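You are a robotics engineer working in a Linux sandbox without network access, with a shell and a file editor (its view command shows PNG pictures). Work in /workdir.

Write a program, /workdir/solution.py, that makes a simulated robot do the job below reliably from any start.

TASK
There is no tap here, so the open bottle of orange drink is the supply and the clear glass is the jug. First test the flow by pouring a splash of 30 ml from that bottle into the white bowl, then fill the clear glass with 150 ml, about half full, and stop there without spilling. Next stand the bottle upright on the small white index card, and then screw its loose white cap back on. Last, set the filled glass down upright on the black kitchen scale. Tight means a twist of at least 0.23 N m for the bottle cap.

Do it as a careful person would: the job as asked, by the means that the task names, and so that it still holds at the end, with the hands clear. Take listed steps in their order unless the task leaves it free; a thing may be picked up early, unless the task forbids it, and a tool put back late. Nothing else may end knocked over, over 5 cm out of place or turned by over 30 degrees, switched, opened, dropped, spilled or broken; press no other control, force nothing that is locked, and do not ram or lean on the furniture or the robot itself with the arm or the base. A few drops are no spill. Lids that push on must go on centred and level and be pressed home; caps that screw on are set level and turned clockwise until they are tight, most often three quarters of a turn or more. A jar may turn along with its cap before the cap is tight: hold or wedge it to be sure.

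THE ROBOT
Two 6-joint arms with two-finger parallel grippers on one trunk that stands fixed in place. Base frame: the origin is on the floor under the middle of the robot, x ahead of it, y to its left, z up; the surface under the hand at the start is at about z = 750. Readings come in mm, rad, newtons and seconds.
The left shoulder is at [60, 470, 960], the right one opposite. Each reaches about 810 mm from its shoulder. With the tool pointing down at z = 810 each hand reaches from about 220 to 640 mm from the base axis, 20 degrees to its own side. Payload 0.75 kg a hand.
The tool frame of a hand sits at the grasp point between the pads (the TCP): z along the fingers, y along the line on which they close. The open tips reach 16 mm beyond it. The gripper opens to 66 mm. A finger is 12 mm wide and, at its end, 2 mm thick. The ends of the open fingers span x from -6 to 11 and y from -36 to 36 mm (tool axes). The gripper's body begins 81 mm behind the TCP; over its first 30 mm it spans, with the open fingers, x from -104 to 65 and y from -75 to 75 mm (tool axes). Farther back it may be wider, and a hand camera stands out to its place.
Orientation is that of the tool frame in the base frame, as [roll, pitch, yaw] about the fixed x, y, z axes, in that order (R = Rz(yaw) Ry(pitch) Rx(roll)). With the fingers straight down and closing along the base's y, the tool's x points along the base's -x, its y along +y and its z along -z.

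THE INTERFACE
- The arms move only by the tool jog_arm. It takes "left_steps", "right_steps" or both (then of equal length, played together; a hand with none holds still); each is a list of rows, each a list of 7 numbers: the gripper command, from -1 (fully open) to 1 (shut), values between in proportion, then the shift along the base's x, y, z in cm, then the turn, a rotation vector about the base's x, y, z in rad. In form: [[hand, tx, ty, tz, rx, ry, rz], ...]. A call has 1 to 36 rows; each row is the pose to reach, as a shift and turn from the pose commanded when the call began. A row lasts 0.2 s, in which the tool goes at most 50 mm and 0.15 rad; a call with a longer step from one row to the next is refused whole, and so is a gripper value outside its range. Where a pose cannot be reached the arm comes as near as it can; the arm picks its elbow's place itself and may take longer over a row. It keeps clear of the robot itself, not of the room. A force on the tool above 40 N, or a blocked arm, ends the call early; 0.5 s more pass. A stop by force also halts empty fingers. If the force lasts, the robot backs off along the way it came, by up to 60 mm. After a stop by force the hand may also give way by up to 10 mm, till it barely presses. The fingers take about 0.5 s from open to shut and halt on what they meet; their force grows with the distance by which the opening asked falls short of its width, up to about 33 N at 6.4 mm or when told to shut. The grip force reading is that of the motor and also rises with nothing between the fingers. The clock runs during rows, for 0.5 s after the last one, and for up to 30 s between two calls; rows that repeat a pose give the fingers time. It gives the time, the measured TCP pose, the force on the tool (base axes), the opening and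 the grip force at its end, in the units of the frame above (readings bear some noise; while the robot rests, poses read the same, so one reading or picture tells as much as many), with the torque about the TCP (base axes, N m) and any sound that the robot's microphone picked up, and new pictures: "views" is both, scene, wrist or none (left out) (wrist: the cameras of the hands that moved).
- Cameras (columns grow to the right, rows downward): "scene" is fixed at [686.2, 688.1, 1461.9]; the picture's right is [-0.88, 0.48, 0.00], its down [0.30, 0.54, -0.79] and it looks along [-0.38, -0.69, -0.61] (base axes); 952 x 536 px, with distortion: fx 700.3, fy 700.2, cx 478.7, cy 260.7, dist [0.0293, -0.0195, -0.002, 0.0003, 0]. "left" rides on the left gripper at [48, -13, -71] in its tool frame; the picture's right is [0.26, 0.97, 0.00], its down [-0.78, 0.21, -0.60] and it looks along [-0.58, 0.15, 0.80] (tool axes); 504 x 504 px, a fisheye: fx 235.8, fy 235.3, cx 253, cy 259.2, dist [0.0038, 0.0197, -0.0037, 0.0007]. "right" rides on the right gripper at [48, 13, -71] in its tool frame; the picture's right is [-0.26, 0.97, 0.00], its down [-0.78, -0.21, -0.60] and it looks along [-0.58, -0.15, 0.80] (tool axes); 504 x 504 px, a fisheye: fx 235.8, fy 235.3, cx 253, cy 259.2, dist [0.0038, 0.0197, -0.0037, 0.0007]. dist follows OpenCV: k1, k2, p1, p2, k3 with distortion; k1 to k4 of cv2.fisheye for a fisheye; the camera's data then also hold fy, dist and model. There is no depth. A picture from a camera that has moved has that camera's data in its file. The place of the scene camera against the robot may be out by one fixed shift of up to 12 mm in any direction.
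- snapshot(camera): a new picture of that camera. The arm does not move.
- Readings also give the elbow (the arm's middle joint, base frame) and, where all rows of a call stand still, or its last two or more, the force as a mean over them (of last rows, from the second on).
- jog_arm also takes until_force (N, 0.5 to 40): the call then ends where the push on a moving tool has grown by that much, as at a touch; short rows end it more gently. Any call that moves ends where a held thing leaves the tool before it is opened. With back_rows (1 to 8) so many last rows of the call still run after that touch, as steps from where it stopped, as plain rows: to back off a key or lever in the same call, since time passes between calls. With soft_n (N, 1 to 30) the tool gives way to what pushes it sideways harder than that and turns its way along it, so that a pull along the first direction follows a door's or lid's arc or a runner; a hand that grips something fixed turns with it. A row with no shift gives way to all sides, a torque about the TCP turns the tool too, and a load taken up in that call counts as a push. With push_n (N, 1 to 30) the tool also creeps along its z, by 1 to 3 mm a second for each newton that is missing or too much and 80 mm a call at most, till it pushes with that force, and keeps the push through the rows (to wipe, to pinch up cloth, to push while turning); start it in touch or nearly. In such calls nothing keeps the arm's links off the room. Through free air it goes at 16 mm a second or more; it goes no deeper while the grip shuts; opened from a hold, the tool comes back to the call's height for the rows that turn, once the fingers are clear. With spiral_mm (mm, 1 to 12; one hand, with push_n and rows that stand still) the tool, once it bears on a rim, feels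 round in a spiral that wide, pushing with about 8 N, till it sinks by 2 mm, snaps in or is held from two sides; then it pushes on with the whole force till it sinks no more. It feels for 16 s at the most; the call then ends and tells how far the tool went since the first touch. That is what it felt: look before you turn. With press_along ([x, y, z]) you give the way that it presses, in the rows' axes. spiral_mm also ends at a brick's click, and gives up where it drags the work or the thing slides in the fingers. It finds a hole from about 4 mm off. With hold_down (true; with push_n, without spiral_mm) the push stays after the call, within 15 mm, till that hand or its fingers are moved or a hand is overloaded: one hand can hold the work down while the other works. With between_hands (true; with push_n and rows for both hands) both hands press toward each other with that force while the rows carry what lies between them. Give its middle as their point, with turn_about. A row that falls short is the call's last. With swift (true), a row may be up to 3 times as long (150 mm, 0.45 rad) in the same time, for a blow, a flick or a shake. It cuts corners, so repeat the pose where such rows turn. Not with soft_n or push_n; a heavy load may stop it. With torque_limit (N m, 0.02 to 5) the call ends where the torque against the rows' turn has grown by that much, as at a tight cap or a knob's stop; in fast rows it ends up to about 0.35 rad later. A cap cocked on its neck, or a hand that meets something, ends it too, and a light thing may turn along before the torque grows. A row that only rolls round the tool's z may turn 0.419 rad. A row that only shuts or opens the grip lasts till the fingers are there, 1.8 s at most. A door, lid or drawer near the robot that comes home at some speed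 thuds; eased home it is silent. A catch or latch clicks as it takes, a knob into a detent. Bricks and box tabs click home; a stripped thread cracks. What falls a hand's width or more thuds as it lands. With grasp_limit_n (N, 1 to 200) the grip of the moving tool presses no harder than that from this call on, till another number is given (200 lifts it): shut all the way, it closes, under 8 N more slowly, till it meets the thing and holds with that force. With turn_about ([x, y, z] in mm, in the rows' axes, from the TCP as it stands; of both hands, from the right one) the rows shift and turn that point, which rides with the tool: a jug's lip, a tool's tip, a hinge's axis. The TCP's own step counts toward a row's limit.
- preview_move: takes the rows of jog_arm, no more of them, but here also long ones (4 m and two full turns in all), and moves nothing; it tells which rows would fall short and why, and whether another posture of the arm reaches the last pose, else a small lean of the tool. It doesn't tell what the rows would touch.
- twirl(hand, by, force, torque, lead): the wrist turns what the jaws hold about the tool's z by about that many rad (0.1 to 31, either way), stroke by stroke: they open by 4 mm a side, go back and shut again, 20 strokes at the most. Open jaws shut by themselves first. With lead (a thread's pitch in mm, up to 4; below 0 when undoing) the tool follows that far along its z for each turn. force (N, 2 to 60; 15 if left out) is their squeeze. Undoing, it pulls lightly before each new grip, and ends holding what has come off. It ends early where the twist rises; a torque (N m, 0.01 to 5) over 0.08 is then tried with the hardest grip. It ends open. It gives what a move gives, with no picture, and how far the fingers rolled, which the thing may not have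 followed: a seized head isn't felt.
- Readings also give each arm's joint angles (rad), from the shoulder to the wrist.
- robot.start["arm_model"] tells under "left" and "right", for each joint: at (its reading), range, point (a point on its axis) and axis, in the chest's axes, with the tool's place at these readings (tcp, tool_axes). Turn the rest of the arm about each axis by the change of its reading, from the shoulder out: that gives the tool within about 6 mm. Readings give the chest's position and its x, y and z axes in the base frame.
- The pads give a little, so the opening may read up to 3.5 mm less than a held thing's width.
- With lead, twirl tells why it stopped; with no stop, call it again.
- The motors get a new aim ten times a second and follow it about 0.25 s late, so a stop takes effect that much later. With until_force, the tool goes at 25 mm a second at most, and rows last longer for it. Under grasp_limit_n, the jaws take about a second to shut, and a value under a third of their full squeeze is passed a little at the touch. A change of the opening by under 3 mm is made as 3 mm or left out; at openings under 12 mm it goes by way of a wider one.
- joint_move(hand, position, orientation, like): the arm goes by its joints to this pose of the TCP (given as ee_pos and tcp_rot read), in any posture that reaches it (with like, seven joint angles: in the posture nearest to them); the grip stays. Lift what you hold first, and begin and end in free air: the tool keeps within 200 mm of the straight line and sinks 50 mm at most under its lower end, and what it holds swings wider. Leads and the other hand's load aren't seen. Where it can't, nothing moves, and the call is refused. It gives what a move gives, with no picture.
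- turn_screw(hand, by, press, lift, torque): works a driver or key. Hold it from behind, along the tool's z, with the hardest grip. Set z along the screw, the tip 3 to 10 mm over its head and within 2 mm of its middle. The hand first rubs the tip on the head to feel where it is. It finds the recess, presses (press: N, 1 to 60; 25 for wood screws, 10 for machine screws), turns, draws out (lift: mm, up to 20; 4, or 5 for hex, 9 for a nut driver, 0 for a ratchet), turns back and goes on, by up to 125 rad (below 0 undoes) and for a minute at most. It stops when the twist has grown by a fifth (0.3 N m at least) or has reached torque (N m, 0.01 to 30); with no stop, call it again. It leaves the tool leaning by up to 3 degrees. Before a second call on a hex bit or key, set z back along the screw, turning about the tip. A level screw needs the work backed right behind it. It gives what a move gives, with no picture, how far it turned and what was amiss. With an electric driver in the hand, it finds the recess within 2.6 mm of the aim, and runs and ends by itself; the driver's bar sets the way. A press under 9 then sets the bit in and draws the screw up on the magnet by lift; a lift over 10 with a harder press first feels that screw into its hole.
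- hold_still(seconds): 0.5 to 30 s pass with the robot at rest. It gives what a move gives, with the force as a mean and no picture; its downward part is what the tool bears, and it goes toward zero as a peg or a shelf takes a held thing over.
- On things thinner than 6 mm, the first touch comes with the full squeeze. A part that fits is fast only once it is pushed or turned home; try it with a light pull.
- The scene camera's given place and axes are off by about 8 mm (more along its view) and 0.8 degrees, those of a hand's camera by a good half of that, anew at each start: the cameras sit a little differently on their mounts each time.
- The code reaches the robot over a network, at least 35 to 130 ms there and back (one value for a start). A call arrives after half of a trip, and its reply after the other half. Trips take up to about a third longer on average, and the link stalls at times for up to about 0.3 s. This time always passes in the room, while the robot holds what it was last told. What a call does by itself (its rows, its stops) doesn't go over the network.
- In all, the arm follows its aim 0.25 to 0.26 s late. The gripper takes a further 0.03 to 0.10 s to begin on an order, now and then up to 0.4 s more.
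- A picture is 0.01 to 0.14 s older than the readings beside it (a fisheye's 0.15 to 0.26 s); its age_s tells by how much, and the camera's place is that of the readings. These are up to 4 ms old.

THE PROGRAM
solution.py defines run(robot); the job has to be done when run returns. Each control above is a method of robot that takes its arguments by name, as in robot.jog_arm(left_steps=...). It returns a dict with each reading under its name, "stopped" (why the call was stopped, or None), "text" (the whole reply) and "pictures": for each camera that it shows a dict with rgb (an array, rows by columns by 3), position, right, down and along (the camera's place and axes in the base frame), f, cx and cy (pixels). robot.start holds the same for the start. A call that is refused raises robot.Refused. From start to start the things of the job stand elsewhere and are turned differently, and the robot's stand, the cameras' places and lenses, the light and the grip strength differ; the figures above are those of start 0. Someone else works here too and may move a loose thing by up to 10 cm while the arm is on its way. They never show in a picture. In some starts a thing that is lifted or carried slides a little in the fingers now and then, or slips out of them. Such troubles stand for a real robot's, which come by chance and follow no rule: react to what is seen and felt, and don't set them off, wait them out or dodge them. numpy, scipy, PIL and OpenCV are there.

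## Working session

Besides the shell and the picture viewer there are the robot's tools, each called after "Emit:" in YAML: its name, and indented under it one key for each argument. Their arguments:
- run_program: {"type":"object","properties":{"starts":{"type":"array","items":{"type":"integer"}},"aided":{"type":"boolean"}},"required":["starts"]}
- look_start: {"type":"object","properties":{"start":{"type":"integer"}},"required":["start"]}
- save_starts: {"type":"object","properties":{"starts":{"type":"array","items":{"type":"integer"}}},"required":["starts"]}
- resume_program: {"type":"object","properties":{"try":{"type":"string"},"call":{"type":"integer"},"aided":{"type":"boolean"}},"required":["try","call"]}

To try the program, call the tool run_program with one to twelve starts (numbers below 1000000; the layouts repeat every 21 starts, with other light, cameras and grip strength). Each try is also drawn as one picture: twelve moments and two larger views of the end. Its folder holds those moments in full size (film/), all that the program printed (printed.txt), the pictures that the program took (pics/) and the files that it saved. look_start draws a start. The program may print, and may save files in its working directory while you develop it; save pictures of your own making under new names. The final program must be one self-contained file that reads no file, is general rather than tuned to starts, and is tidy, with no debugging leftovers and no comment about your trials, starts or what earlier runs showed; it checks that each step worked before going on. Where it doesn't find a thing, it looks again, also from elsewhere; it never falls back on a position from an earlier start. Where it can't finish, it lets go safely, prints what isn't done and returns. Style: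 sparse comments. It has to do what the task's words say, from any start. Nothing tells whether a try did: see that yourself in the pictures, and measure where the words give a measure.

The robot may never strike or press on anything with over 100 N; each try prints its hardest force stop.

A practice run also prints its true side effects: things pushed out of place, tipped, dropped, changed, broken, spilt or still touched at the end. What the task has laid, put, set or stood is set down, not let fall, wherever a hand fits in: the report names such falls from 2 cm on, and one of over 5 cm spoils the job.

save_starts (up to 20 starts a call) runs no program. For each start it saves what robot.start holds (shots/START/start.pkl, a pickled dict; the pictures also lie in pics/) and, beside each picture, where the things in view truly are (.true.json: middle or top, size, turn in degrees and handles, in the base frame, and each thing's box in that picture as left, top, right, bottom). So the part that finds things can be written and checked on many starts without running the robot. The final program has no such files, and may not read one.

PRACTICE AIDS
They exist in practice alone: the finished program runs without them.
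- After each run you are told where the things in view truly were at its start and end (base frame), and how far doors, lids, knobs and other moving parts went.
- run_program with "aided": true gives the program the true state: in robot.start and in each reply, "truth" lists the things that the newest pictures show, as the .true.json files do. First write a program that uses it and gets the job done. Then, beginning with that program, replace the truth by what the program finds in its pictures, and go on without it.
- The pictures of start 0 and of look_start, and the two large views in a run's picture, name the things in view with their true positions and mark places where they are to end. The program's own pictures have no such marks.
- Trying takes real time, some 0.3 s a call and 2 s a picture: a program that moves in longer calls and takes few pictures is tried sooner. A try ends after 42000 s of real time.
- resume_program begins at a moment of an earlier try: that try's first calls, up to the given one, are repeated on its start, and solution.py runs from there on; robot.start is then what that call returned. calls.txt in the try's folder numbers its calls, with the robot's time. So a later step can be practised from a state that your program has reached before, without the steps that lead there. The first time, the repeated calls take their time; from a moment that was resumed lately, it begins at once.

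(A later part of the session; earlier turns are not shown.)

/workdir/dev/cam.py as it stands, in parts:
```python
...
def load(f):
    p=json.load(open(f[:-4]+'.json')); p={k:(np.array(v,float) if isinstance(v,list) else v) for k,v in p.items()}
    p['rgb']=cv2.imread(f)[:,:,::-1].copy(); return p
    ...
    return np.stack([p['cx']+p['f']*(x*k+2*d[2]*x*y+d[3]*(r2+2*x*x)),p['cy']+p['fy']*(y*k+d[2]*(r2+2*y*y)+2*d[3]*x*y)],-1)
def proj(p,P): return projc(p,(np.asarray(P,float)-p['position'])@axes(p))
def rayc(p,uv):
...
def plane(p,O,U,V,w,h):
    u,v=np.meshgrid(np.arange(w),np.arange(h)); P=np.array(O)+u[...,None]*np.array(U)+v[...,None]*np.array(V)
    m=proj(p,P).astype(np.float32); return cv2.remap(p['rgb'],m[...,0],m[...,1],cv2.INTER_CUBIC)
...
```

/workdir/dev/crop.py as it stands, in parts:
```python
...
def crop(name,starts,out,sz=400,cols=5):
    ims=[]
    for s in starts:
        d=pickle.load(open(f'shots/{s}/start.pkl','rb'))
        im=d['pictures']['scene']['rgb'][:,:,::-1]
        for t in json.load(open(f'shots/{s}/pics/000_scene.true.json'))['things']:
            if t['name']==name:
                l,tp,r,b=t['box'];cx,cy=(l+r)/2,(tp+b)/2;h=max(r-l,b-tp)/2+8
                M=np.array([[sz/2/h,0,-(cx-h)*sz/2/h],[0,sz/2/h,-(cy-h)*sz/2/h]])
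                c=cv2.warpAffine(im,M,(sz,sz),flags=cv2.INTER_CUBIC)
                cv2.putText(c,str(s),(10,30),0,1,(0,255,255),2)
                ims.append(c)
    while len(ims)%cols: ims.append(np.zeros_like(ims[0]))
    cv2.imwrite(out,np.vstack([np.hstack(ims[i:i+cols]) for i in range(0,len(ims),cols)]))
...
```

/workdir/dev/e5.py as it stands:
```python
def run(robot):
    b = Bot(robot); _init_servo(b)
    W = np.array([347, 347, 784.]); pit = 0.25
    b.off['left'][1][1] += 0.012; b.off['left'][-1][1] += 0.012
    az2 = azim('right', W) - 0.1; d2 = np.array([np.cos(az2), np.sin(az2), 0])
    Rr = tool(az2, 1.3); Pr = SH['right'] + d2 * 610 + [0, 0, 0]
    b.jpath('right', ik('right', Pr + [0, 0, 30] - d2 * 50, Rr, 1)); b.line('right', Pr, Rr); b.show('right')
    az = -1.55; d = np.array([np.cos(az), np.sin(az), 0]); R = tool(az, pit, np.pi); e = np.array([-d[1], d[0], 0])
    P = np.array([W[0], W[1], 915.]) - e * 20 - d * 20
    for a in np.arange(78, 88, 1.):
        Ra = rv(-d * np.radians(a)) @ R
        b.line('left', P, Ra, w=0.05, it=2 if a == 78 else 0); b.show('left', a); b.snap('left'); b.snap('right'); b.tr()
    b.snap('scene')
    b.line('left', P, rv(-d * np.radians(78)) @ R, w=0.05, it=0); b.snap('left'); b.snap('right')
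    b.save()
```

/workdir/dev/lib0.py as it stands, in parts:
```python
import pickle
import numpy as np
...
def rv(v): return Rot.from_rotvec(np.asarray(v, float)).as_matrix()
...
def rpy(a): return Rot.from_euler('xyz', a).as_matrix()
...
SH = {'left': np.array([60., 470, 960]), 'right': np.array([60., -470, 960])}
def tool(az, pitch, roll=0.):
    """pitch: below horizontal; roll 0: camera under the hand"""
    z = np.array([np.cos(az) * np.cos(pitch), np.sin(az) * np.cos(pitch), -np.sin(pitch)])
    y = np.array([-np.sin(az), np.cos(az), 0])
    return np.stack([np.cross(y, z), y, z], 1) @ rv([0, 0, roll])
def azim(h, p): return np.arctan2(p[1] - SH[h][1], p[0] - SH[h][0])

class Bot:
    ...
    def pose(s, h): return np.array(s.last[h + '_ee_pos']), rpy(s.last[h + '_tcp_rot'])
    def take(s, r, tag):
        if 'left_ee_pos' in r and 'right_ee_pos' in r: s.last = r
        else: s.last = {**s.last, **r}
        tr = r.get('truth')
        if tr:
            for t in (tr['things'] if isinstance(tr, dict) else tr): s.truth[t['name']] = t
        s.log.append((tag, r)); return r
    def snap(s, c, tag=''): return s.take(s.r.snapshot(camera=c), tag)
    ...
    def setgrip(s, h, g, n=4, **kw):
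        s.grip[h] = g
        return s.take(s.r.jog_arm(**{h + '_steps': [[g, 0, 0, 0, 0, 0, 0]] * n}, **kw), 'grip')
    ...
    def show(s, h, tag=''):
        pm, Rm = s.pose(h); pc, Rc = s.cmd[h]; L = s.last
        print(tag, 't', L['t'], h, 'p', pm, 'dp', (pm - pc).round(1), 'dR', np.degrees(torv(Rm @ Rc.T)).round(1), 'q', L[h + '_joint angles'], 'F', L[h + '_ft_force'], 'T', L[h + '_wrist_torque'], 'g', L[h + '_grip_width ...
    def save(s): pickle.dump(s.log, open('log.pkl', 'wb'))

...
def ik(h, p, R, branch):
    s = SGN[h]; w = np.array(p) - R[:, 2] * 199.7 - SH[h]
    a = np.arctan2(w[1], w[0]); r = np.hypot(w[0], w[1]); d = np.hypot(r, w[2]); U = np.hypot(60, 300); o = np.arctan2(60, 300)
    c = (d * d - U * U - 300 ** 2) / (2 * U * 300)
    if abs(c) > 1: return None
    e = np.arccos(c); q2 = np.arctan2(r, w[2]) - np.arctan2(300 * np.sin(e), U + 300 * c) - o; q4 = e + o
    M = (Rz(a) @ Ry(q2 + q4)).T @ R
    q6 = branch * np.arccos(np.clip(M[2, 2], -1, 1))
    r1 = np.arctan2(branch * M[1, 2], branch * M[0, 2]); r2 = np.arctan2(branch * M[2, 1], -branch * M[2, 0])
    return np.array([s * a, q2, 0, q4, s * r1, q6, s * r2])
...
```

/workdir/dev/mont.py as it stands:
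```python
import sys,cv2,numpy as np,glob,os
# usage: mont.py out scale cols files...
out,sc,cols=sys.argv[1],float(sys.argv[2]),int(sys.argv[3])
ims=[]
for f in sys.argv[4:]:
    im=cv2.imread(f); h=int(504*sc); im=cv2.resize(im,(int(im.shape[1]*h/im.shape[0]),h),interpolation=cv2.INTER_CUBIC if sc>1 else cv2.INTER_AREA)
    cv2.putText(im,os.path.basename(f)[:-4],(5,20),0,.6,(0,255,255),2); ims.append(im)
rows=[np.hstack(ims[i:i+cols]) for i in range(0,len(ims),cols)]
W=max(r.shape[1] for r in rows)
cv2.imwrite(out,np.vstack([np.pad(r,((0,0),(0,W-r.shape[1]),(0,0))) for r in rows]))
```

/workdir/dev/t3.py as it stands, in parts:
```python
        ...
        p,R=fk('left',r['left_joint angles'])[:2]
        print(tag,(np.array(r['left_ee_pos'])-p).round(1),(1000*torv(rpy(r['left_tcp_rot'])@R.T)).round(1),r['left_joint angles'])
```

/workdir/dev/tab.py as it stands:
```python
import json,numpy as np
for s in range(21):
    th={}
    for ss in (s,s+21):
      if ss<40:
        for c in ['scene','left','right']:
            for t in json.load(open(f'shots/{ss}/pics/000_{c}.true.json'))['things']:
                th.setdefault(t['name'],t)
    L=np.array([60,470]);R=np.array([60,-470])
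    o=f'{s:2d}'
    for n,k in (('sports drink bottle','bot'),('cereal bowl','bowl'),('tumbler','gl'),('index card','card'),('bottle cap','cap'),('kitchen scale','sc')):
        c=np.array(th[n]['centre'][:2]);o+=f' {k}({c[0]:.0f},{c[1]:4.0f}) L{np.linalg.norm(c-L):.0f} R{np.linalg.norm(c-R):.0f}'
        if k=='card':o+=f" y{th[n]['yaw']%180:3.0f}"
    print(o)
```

View /workdir/view/a.jpg

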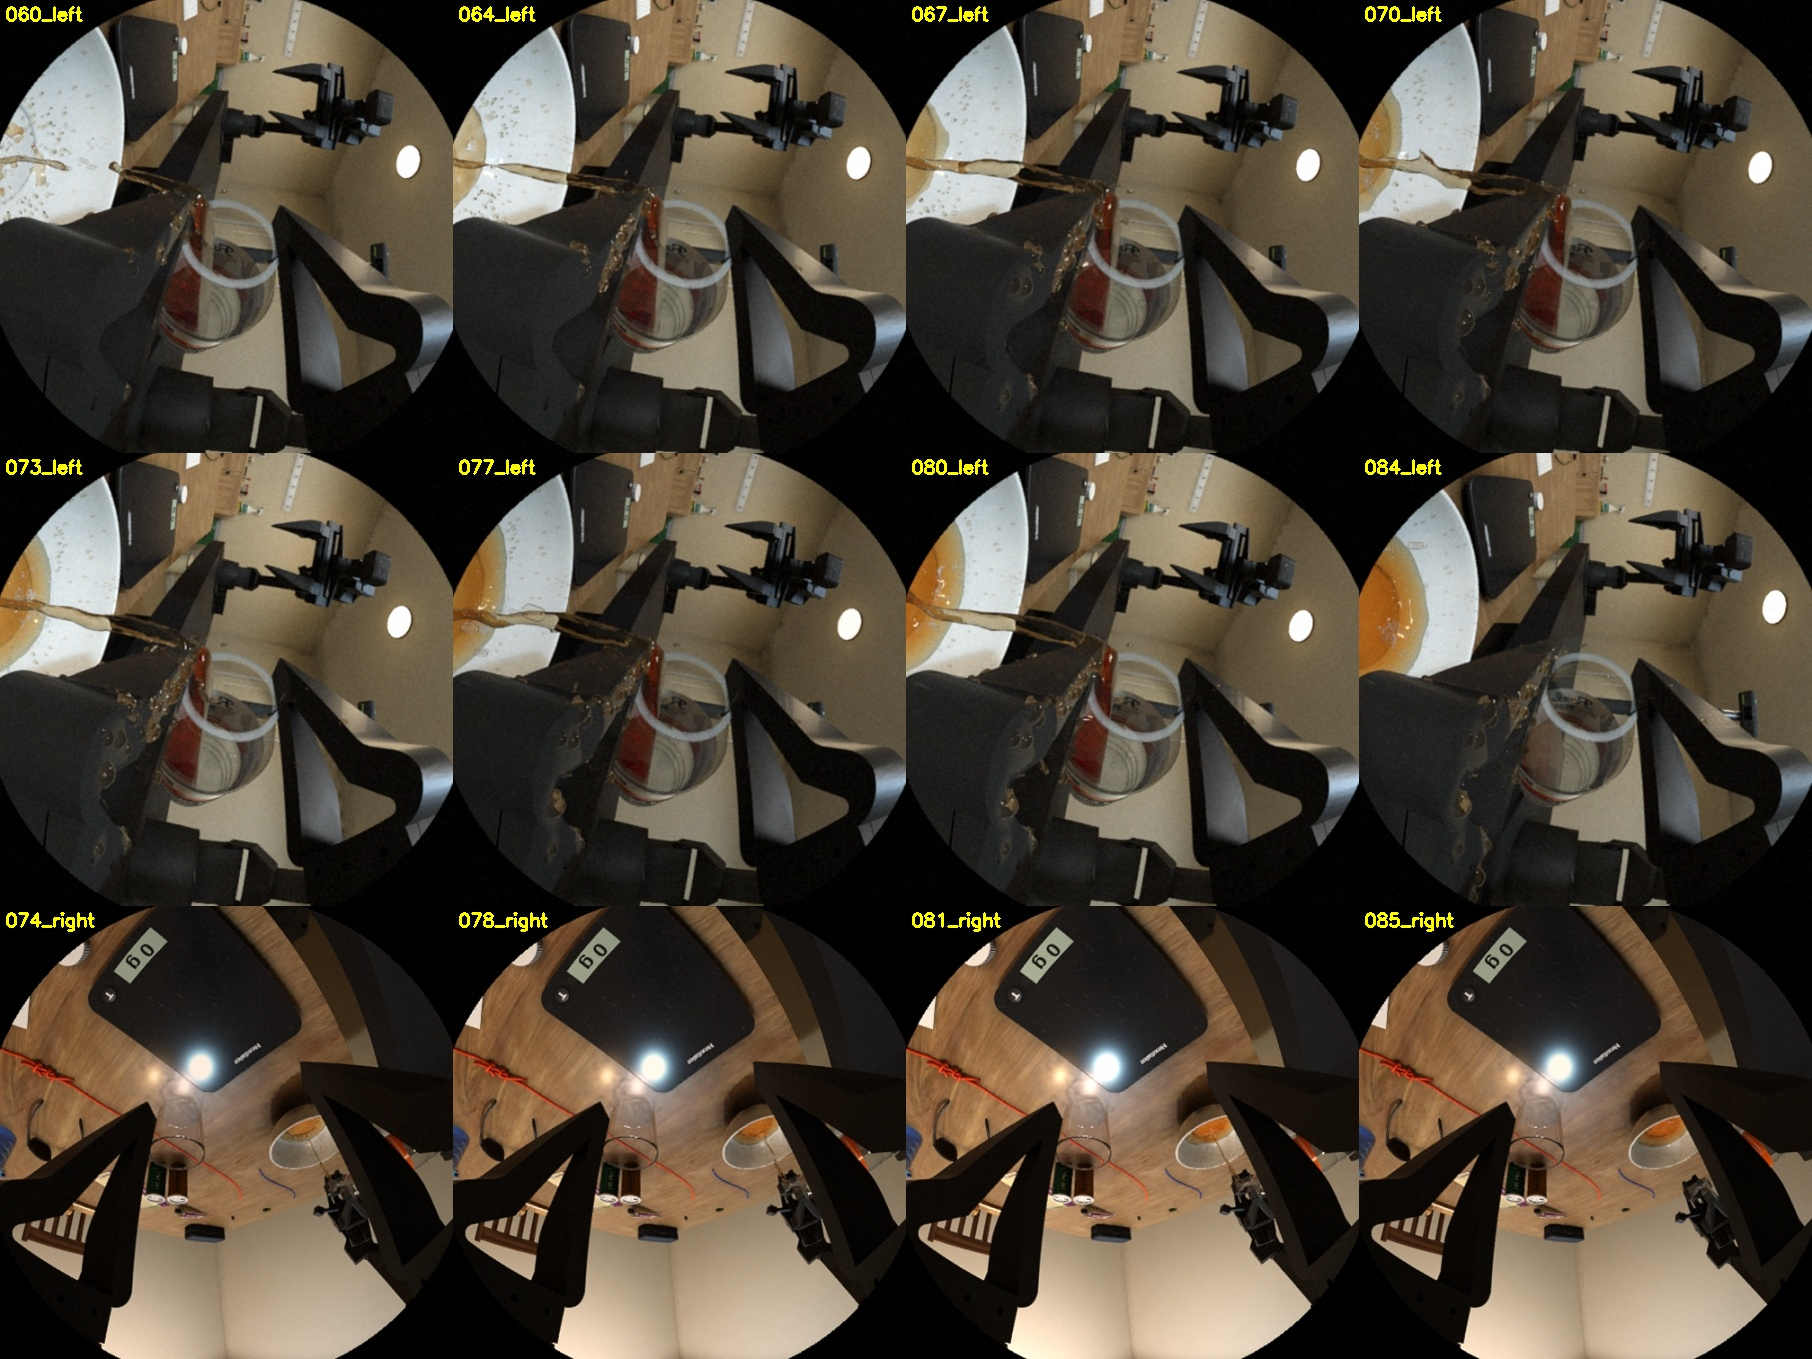

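```bash
cd /workdir
ls -la --time-style=full-iso runs/010_start2 runs/009_start2 | awk '{print $7,$9}'; ls -la --time-style=full-iso runs/010_start2/pics | awk '{print $7,$9}' | head -8; ls -la --time-style=full-iso dev/e5.py
python3 - <<'E'
import cv2,numpy as np
a=cv2.imread('runs/010_start2/pics/064_left.png')[120:400,0:340]; b=cv2.imread('runs/010_start2/pics/082_scene.png')[256:536,480:820]
g=lambda x:cv2.resize((255*(x/255.)**.6).astype(np.uint8),None,fx=2.7,fy=2.7,interpolation=cv2.INTER_CUBIC)
cv2.imwrite('view/a.jpg',np.hstack([g(a),g(b)]))
E
```

```text
 
 
18:13:13.208505392 .
18:14:04.360507550 ..
00:00:00.000000000 calls.txt
18:13:13.192505391 film
00:00:00.000000000 film.png
18:12:51.866881046 fl.pkl
18:12:51.860759571 log.pkl
18:12:51.841048127 pics
18:12:48.088504333 printed.txt
18:11:10.365008356 solution.py
 
 
 
18:44:59.656585803 .
18:14:04.360507550 ..
00:00:00.000000000 calls.txt
18:44:59.644585802 film
00:00:00.000000000 film.png
18:41:08.332814462 fl.pkl
18:41:08.328576046 log.pkl
18:41:08.310645846 pics
18:37:25.112566631 printed.txt
18:14:04.366782671 solution.py
 
18:41:08.310645846 .
18:44:59.656585803 ..
00:00:00.000000000 051_left.json
00:00:00.000000000 051_left.png
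00:00:00.000000000 052_right.json
00:00:00.000000000 052_right.png
00:00:00.000000000 054_left.json
-rw-r--r-- 1 agent agent 916 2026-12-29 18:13:50.121660843 +0000 dev/e5.py
```

View /workdir/view/a.jpg

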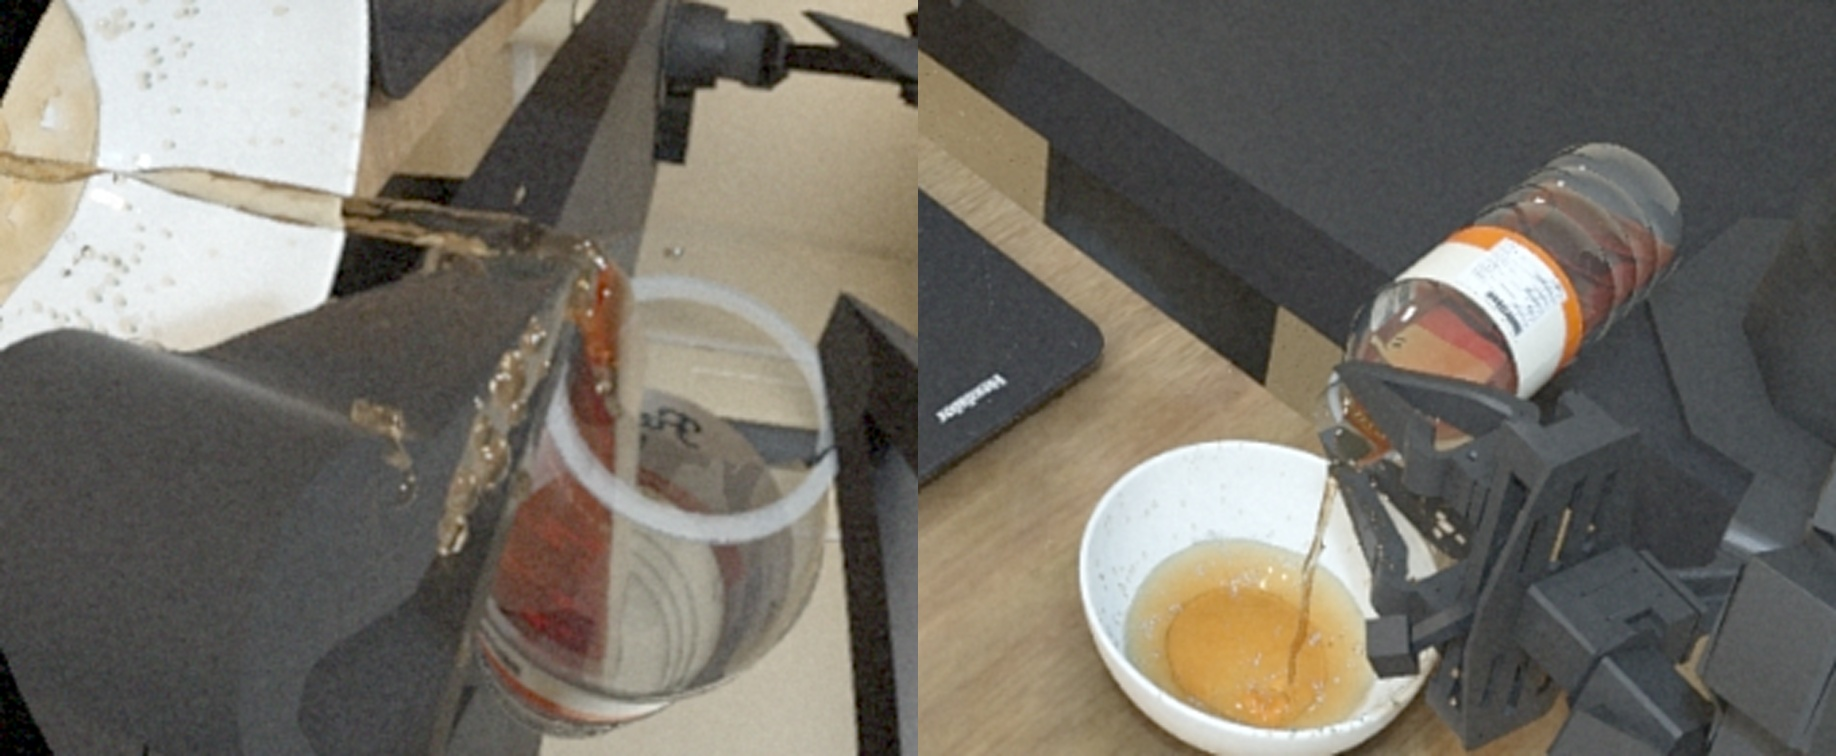

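```bash
cd /workdir
cat > dev/t5.py <<'E'
import sys; sys.path.insert(0,'dev')
from cam import *; from lib0 import rpy
def tplane(p,T,R,y,s=5):
    # rows: tool x from -40..50, cols: tool z from -80..40
    im=plane(p,T+R@[-40,y,-80],R[:,2]/s,R[:,0]/s,120*s,90*s)[:,:,::-1]
    im=(255*(im/255.)**.5).astype(np.uint8).copy()
    for z in range(-80,40,10): cv2.line(im,((z+80)*s,0),((z+80)*s,450 if z==0 else 12),(0,255,255)); cv2.putText(im,str(z),((z+80)*s,24),0,.4,(0,255,255))
    for x in range(-40,50,10): cv2.line(im,(0,(x+40)*s),(600 if x==0 else 12,(x+40)*s),(0,255,255)); cv2.putText(im,str(x),(14,(x+40)*s),0,.4,(0,255,255))
    return im
ims=[]
for run,idx in (('009_start2',None),):
    log=pickle.load(open(f'runs/{run}/log.pkl','rb')); last=None; k=0
    for tag,r in log:
        if 'left_ee_pos' in r: last=r
        if tag!='start' and 'left' in r.get('pictures',{}):
            k+=1
            if k in (1,5):
                p=r['pictures']['left']; T=np.array(last['left_ee_pos']); R=rpy(last['left_tcp_rot']); w=last['left_grip_width']/2
                print(R.T@(p['position']-T), r['pictures']['left'].keys())
                ims.append(np.hstack([tplane(p,T,R,y) for y in (w,0,-w)]))
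cv2.imwrite('view/a.jpg',np.vstack(ims))
E
python3 dev/t5.py
```

```text
[ 47.17927857 -14.41956746 -71.19018014] dict_keys(['position', 'right', 'down', 'along', 'f', 'cx', 'cy', 'fy', 'dist', 'model', 'age_s', 'rgb'])
[ 47.62237162 -13.92172925 -71.57049096] dict_keys(['position', 'right', 'down', 'along', 'f', 'cx', 'cy', 'fy', 'dist', 'model', 'age_s', 'rgb'])
```

View /workdir/view/a.jpg

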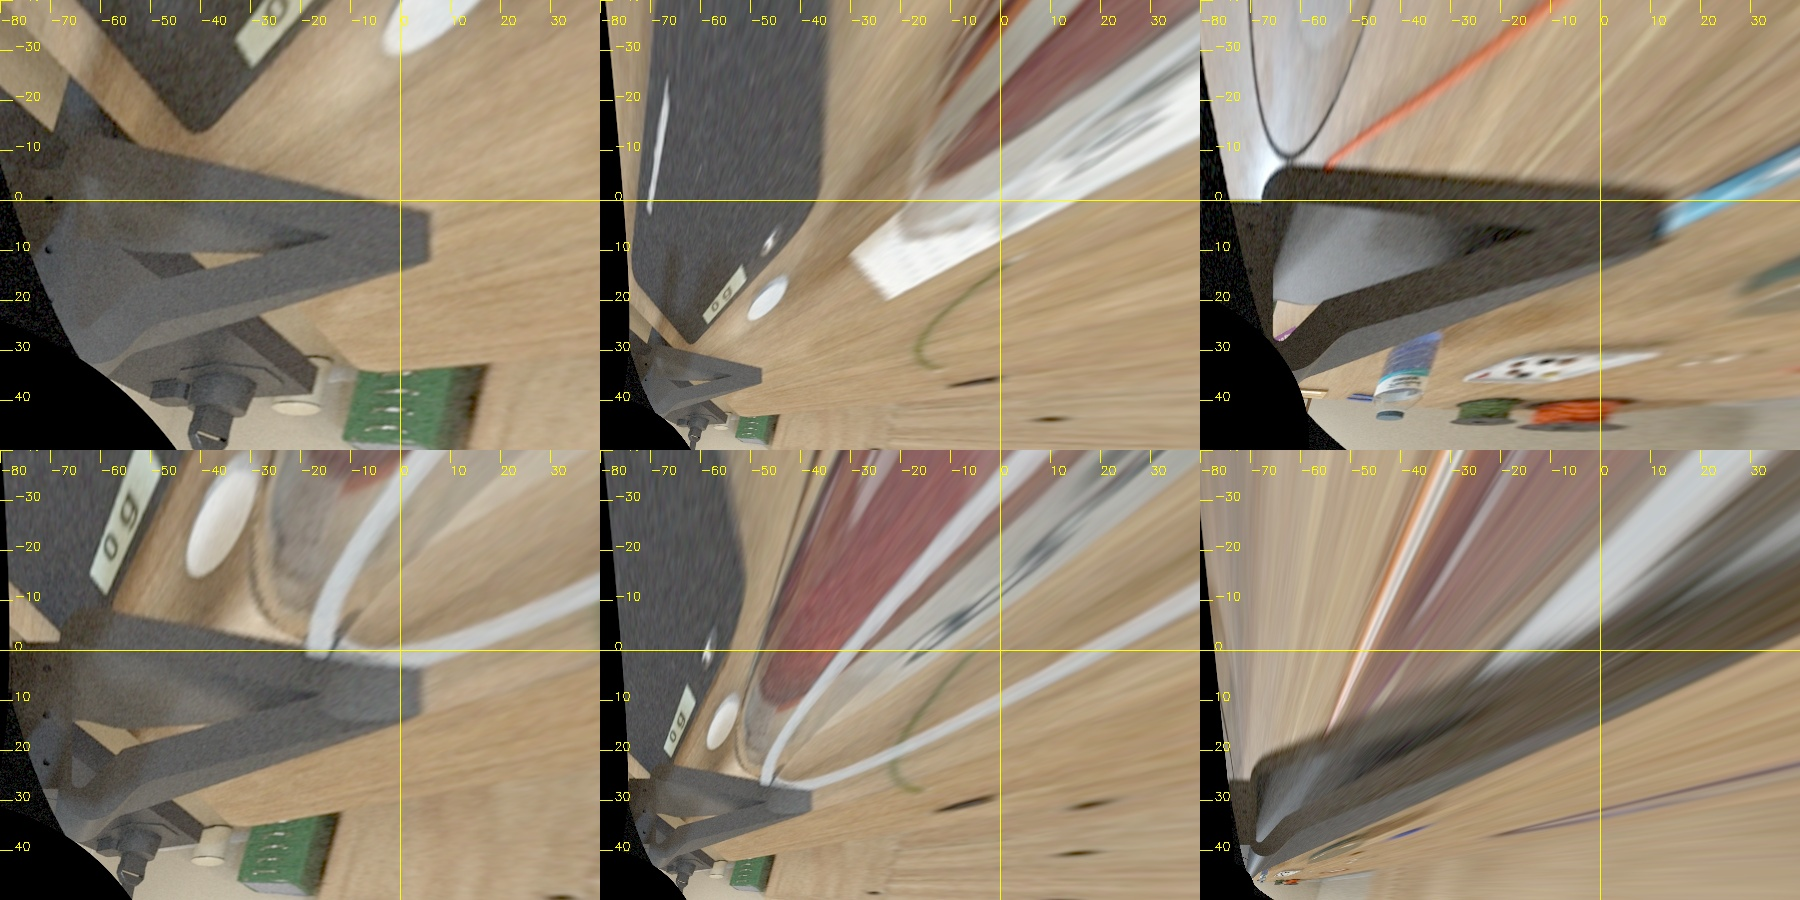

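```bash
cd /workdir; cat > dev/t6.py <<'E'
import sys; sys.path.insert(0,'dev')
from cam import *
ims=[]
for s in (0,3,5,16):
    d=pickle.load(open(f'shots/{s}/start.pkl','rb'))['pictures']; row=[]
    for c in ('scene','left','right'):
        row.append(plane(d[c],[900,550,750],[0,-1.6,0],[-1.6,0,0],660,450)[:,:,::-1])
    ims.append(np.hstack(row))
cv2.imwrite('view/a.jpg',np.vstack(ims[:3]))
E
python3 dev/t6.py
```

```text
(no output)
```

View /workdir/view/a.jpg

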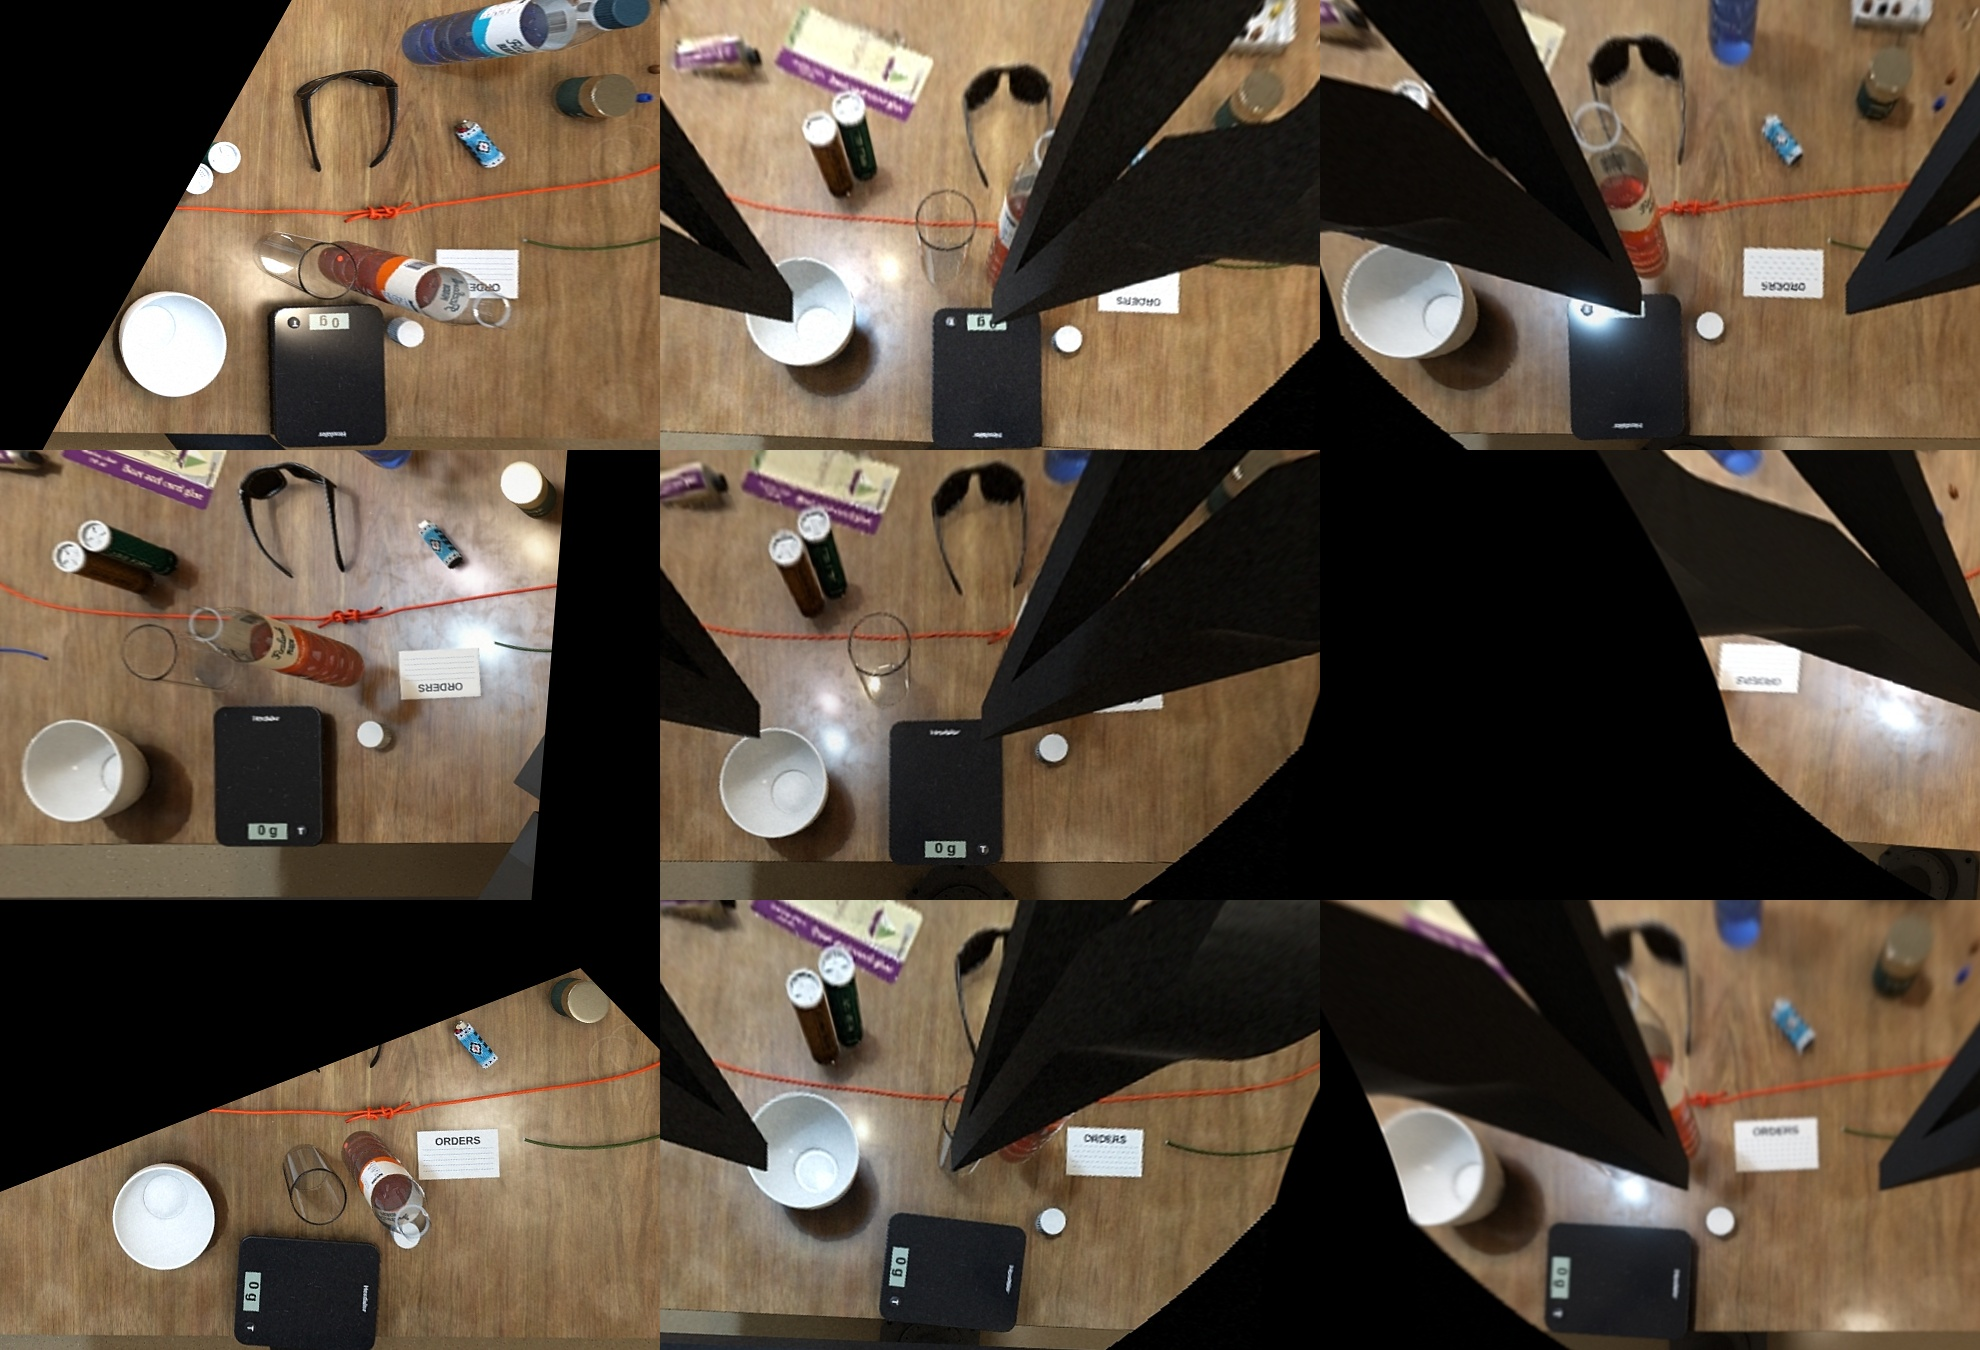

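```bash
cd /workdir; python3 - <<'E'
s=open('dev/lib0.py').read()
s=s.replace("    if abs(c) > 1: return None\n","    c = min(c, 0.9995)\n")
s=s.replace("s.log.append((tag, r)); return r","r['wall'] = time.time(); s.log.append((tag, r)); return r").replace("import pickle","import pickle, time")
open('dev/lib0.py','w').write(s)
E
cat > dev/e6.py <<'E'
def flat(a): return np.array([np.cos(a), np.sin(a), 0])
def run(robot):
    try: go(Bot(robot))
    finally: BOT[0].save()
BOT = []
def go(b):
    BOT.append(b); robot = b.r
    B = np.array(b.truth['sports drink bottle']['centre']); C = np.array(b.truth['index card']['centre']); K = np.array(b.truth['bottle cap']['centre'])
    az = azim('left', B) - 0.3; d = flat(az); pit = 0.05
    N = np.array([B[0], B[1], 947.]) - d * 6; R = tool(az, pit, np.pi)
    b.jpath('right', [0.2, 0.1, 0, 1.3, 0, 1.7, 0])
    b.jpath('left', ik('left', N - d * 100 + [0, 0, 100], R, 1))
    b.line('left', N - R[:, 2] * 60, R); b.snap('left')
    b.line('left', N, R, v=10); b.show('left'); b.snap('left')
    b.setgrip('left', 1.); b.show('left'); b.snap('left', 'g'); b.tr()
    b.line('left', N + [0, 0, 60], R, v=10); b.show('left'); b.snap('left'); b.tr()
    if abs(B[0] - 493) < 1:
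        for dl in (0, 8, 16, 24):
            Ra = rv(-d * np.radians(70)) @ R; Ra = Ra @ rv([np.radians(-dl), 0, 0])
            b.line('left', N + [0, 0, 60], Ra, w=0.05, it=0); robot.hold_still(seconds=2); b.show('left', f'delta {dl} zdir {Ra[:, 2].round(2)}'); b.snap('left'); b.tr()
            p, Rm = b.pose('left'); print('   in tool', (Rm.T @ (np.array(b.truth['sports drink bottle']['centre']) - p)).round(1))
        b.line('left', N + [0, 0, 60], R, w=0.05); b.snap('left'); b.tr()
    az = azim('left', C); D = np.linalg.norm((C - SH['left'])[:2]); S = SH['left'] + flat(az) * min(D, 806); print('card dist', D)
    az -= 0.12; d = flat(az); R = tool(az, pit, np.pi); S[2] = 949
    b.line('left', S - d * 6 + [0, 0, 25], R); b.show('left', 'over card'); b.snap('left'); b.tr(); print(b.last['left_joint angles'])
    for dz in (10, 4, -2, -6):
        b.line('left', S - d * 6 + [0, 0, dz], R, v=5, it=0); b.show('left', 'down'); b.snap('left'); b.tr()
    b.setgrip('left', -1.); b.snap('left'); b.tr()
    b.line('left', S - d * 6 + [0, 0, -30], R, v=10); b.show('left', 'lower'); b.snap('left'); b.tr()
    b.setgrip('left', 1.); b.show('left', 'hold'); b.snap('left'); b.tr()
    az = azim('right', K); R = tool(az, np.pi / 2)
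    b.jpath('right', ik('right', K + [0, 0, 150], R, 1)); b.snap('right')
    b.line('right', K + [0, 0, 50], R); b.snap('right')
    b.line('right', K + [0, 0, 13], R, v=8); b.show('right', 'at cap'); b.snap('right')
    b.setgrip('right', 1.); b.show('right', 'grip cap'); b.snap('right')
    b.line('right', K + [0, 0, 230], R); b.show('right', 'up'); b.snap('right'); b.tr('bottle cap')
    B = np.array(b.truth['sports drink bottle']['centre']); az = azim('right', B); R = tool(az, np.pi / 2); P = np.array([B[0], B[1], 985.])
    b.line('right', P, R); b.show('right', 'over'); b.snap('left'); b.snap('right'); b.tr('bottle cap'); b.tr()
E
cat dev/lib0.py dev/e6.py > solution.py
```

```text
(no output)
```

Emit:
run_program:
  starts: [2,4]
  aided: true

```text
start 2: the program ran to its end; ended at 97 s after 75 calls; force stops 3, the hardest at 50 N; side effects: orange drink is still touched; picture: runs/011_start2/film.png
truly, at the start (base frame, mm): sports drink bottle middle [493.0, -27.0, 852.0], turned 30.0 degrees; cereal bowl middle [347.0, 347.0, 784.0], turned -168.0 degrees; tumbler middle [488.0, 177.0, 796.0], turned -16.0 degrees; index card middle [496.0, -176.0, 751.0], turned -75.0 degrees; kitchen scale middle [340.0, 73.0, 759.0], turned 0.0 degrees; bottle cap middle [380.0, -90.0, 757.0], turned -90.0 degrees; kitchen scale tare button middle [395.0, -13.0, 769.0], slid to -0.0 (shut 0.0, open 2.0)
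truly, at the end (base frame, mm): sports drink bottle middle [509.0, -163.0, 854.0], turned 39.0 degrees; cereal bowl middle [347.0, 347.0, 784.0], turned -168.0 degrees; tumbler middle [488.0, 177.0, 796.0], turned -16.0 degrees; index card middle [496.0, -176.0, 751.0], turned -75.0 degrees; kitchen scale middle [340.0, 73.0, 759.0], turned 0.0 degrees; bottle cap middle [380.0, -90.0, 757.0], turned -90.0 degrees; paracord middle [603.0, -265.0, 753.0]; kitchen scale tare button middle [395.0, -13.0, 769.0], slid to -0.0 (shut 0.0, open 2.0); beaded sleeve middle [675.0, -201.0, 758.0], turned 130.0 degrees; lighter middle [679.0, -197.0, 758.0], turned 130.0 degrees; gas lever middle [698.0, -171.0, 758.0], slid to -0.0 (shut 0.0, open 3.0); spark wheel middle [705.0, -172.0, 758.0], turned to 0.0 degrees (shut 0.0, open 360.0); right sunglasses arm middle [711.0, -44.0, 773.0], turned to 0.0 degrees (shut 0.0, open 90.0); paracord offcut middle [521.0, -406.0, 752.0]; bottle cap middle [833.0, -117.0, 950.0], turned -110.0 degrees; candle lid middle [750.0, -350.0, 791.0], turned -90.0 degrees
truly, parts that move: kitchen scale tare button slides from 0 (shut) to 2 (open) mm: -0 at the start, -0 to -0 on the way, -0 at the end; black plunger slides from 0 (shut) to 4 (open) mm: -0 at the start, -0 to -0 on the way, -0 at the end; salt dial turns from 0 (shut) to 90 (open) degrees: 0 at the start, 0 to 0 on the way, 0 at the end; pepper dial turns from 0 (shut) to 90 (open) degrees: 90 at the start, 90 to 90 on the way, 90 at the end; left sunglasses arm turns from 0 (shut) to 82 (open) degrees: -0 at the start, -0 to -0 on the way, -0 at the end; right sunglasses arm turns from 0 (shut) to 90 (open) degrees: 0 at the start, 0 to 0 on the way, 0 at the end; gas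 lever slides from 0 (shut) to 3 (open) mm: -0 at the start, -0 to -0 on the way, -0 at the end; spark wheel turns from 0 (shut) to 360 (open) degrees: 0 at the start, 0 to 0 on the way, 0 at the end
th {'centre': [493.0, -176.0, 855.0], 'yaw': 37.0, 'tilt': 1, 'foot_top_z': [752.0, 958.0]}
down t 66.5 l [494.5, -169.7, 952.0] err [1.2 1.  5. ] [-1.2 -0.4 -0. ] 0 F [10.7, -15.9, 0.3] T [0.12, -0.05, -0.16] g 34.9 32.8
   truth {'centre': [493.0, -176.0, 854.0], 'yaw': 36.0, 'tilt': 0, 'foot_top_z': [752.0, 956.0]}
down t 67.9 l [493.2, -170.0, 952.3] err [-0.1  0.7  9.3] [-1.  -0.7 -0.4] 0 F [-1.1, 3.9, 0.2] T [-0.5, -0.24, -0.15] g 34.9 32.6
   truth {'centre': [492.0, -176.0, 854.0], 'yaw': 36.0, 'tilt': 0, 'foot_top_z': [752.0, 957.0]}
   truth {'centre': [493.0, -176.0, 854.0], 'yaw': 36.0, 'tilt': 0, 'foot_top_z': [752.0, 956.0]}
lower t 74.6 l [494.4, -169.5, 919.4] err [1.1 1.2 0.4] [-0.1  0.3  0.1] 2 F [9.2, -14.2, 2.4] T [0.37, 0.04, 0.19] g 66.0 0.8
   truth {'centre': [493.0, -176.0, 854.0], 'yaw': 36.0, 'tilt': 0, 'foot_top_z': [752.0, 956.0]}
hold t 76.5 l [494.0, -169.2, 919.3] err [1.1 1.2 0.4] [-0.1  0.3  0.1] 2 F [10.1, -13.0, 3.5] T [0.49, 0.02, 0.15] g 65.8 32.1
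   truth {'centre': [493.0, -176.0, 854.0], 'yaw': 36.0, 'tilt': 0, 'foot_top_z': [752.0, 956.0]}
STOPPED stopped in row 13 (right hand): the force on the tool passed its limit at 44 N (the readings are from after the stop) (hand on the other arm); the commanded pose is now the measured one
STOPPED stopped in row 4 (right hand): the force on the tool passed its limit at 50 N (the readings are from after the stop) (hand on the other arm); the commanded pose is now the measured one
STOPPED stopped in row 8 (right hand): the force on the tool passed its limit at 48 N (the readings are from after the stop) (hand on the other arm); the commanded pose is now the measured one
at cap t 83.7 r [417.2, -134.0, 944.9] err [ 37.2 -44.  174.9] [ 4.3 -6.3 -2.7] 0 F [-2.8, -2.3, 0.3] T [0.25, -0.24, 0.01] g 65.8 0.1
grip cap t 85.9 r [417.7, -135.7, 948.8] err [ 37.2 -44.  174.9] [ 4.3 -6.3 -2.7] 0 F [-4.9, -4.6, 0.6] T [-0.14, 0.02, 0.05] g 0.0 25.4
up t 90.7 r [378.0, -88.6, 984.5] err [-2.   1.4 -2.5] [ 0.  0. -0.] 2 F [17.9, 20.5, 6.2] T [-0.22, 0.31, 0.03] g 0.0 25.5
   truth {'centre': [833.0, -117.0, 950.0], 'yaw': -110.0, 'tilt': 0, 'foot_top_z': [942.0, 957.0]}
over t 96.2 r [508.9, -162.7, 982.4] err [-0.1  0.3 -2.6] [-0.2  0.4 -0.3] 2 F [6.3, 5.4, -5.6] T [0.12, -0.35, 0.0] g 0.0 24.8
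   truth {'centre': [833.0, -117.0, 950.0], 'yaw': -110.0, 'tilt': 0, 'foot_top_z': [942.0, 957.0]}
   truth {'centre': [509.0, -163.0, 854.0], 'yaw': 39.0, 'tilt': 0, 'foot_top_z': [752.0, 956.0]}

start 4: the program ran to its end; ended at 57 s after 52 calls; force stops 5, the hardest at 40 N; side effects: orange drink is still touched; picture: runs/011_start4/film.png
truly, at the start (base frame, mm): sports drink bottle middle [561.0, -68.0, 852.0], turned 3.0 degrees; cereal bowl middle [474.0, 212.0, 784.0], turned -2.0 degrees; tumbler middle [552.0, 79.0, 796.0], turned -87.0 degrees; index card middle [545.0, -216.0, 751.0], turned 94.0 degrees; kitchen scale middle [365.0, 20.0, 759.0], turned -90.0 degrees; kitchen scale tare button middle [279.0, -35.0, 769.0], slid to -0.0 (shut 0.0, open 2.0); bottle cap middle [430.0, -140.0, 757.0], turned -90.0 degrees
truly, at the end (base frame, mm): sports drink bottle middle [573.0, -55.0, 855.0], turned 2.0 degrees; cereal bowl middle [474.0, 212.0, 784.0], turned -2.0 degrees; tumbler middle [552.0, 77.0, 796.0], turned -83.0 degrees; index card middle [545.0, -216.0, 751.0], turned 94.0 degrees; kitchen scale middle [365.0, 20.0, 759.0], turned -90.0 degrees; bottle cap middle [430.0, -140.0, 757.0], turned -90.0 degrees; right sunglasses arm middle [761.0, -94.0, 773.0], turned to 0.0 degrees (shut 0.0, open 90.0); paracord middle [653.0, -315.0, 753.0]; beaded sleeve middle [725.0, -251.0, 758.0], turned 130.0 degrees; lighter middle [729.0, -247.0, 758.0], turned 130.0 degrees; spark wheel middle [755.0, -222.0, 758.0], turned to 0.0 degrees (shut 0.0, open 360.0); left sunglasses arm middle [746.0, 27.0, 773.0], turned to -0.0 degrees (shut 0.0, open 82.0); kitchen scale tare button middle [279.0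, -35.0, 769.0], slid to -0.0 (shut 0.0, open 2.0); bottle cap middle [883.0, -167.0, 950.0], turned -110.0 degrees; sunglasses middle [820.0, -24.0, 771.0], turned -82.0 degrees; sports drink bottle middle [883.0, -167.0, 852.0], turned -110.0 degrees
truly, parts that move: kitchen scale tare button slides from 0 (shut) to 2 (open) mm: -0 at the start, -0 to -0 on the way, -0 at the end; salt dial turns from 0 (shut) to 90 (open) degrees: 0 at the start, 0 to 0 on the way, 0 at the end; pepper dial turns from 0 (shut) to 90 (open) degrees: 90 at the start, 90 to 90 on the way, 90 at the end; left sunglasses arm turns from 0 (shut) to 82 (open) degrees: -0 at the start, -0 to -0 on the way, -0 at the end; right sunglasses arm turns from 0 (shut) to 90 (open) degrees: 0 at the start, 0 to 0 on the way, 0 at the end; spark wheel turns from 0 (shut) to 360 (open) degrees: 0 at the start, 0 to 0 on the way, 0 at the end
.2  5.  26.8] [-0.8 -2.9  0.3] 0 F [1.0, -12.0, 13.0] T [2.69, -0.34, 0.48] g 0.0 21.4
   truth {'centre': [883.0, -167.0, 852.0], 'yaw': -110.0, 'tilt': 0, 'foot_top_z': [750.0, 954.0]}
   truth {'centre': [883.0, -167.0, 852.0], 'yaw': -110.0, 'tilt': 0, 'foot_top_z': [750.0, 954.0]}
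STOPPED stopped in row 2 (left hand): the force on the tool passed its limit at 40 N (the readings are from after the stop); the commanded pose is now the measured one
lower t 41.9 l [513.9, -174.7, 970.6] err [-8.5  8.2 51.6] [-2.1 -7.5  0.9] 1 F [-7.9, 14.3, 1.4] T [-0.24, -0.21, -0.15] g 65.7 0.0
   truth {'centre': [883.0, -167.0, 852.0], 'yaw': -110.0, 'tilt': 0, 'foot_top_z': [750.0, 954.0]}
hold t 43.8 l [512.9, -175.2, 972.0] err [-8.5  8.2 51.6] [-2.1 -7.5  0.9] 1 F [-8.0, 13.2, 1.8] T [-0.06, -0.19, -0.06] g 0.0 19.4
   truth {'centre': [883.0, -167.0, 852.0], 'yaw': -110.0, 'tilt': 0, 'foot_top_z': [750.0, 954.0]}
STOPPED stopped in row 3 (right hand): the force on the tool passed its limit at 40 N (the readings are from after the stop) (hand on the other arm); the commanded pose is now the measured one
STOPPED stopped in row 8 (right hand): the force on the tool passed its limit at 40 N (the readings are from after the stop) (hand on the other arm); the commanded pose is now the measured one
at cap t 50.5 r [472.9, -181.1, 896.0] err [ 42.9 -41.1 126. ] [ 1.2 -5.1 -6.3] 0 F [1.8, -1.3, 0.4] T [0.27, 0.07, -0.01] g 65.7 0.2
grip cap t 52.4 r [472.5, -180.7, 896.0] err [ 42.9 -41.1 126. ] [ 1.2 -5.1 -6.3] 0 F [1.7, 1.3, 1.1] T [-0.04, 0.05, 0.01] g 0.0 22.1
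STOPPED stopped in row 6 (left hand): the force on the tool passed its limit at 40 N (the readings are from after the stop) (hand on the other arm); the commanded pose is now the measured one
up t 54.1 r [446.3, -153.5, 933.3] err [ 16.3 -13.5 -53.7] [-0.5 -2.1 -4.8] 0 F [5.6, 5.4, 5.5] T [-0.24, 0.15, 0.02] g 0.0 21.5
   truth {'centre': [883.0, -167.0, 950.0], 'yaw': -110.0, 'tilt': 0, 'foot_top_z': [942.0, 957.0]}
STOPPED stopped in row 8 (right hand): the force on the tool passed its limit at 40 N (the readings are from after the stop); the commanded pose is now the measured one
over t 56.3 r [527.3, -135.1, 911.4] err [-355.7   31.9  -73.6] [-0.6  2.3 17.6] 0 F [27.4, 11.9, 6.0] T [0.56, 0.61, -0.03] g 0.0 0.0
   truth {'centre': [883.0, -167.0, 950.0], 'yaw': -110.0, 'tilt': 0, 'foot_top_z': [942.0, 957.0]}
   truth {'centre': [883.0, -167.0, 852.0], 'yaw': -110.0, 'tilt': 0, 'foot_top_z': [750.0, 954.0]}
```

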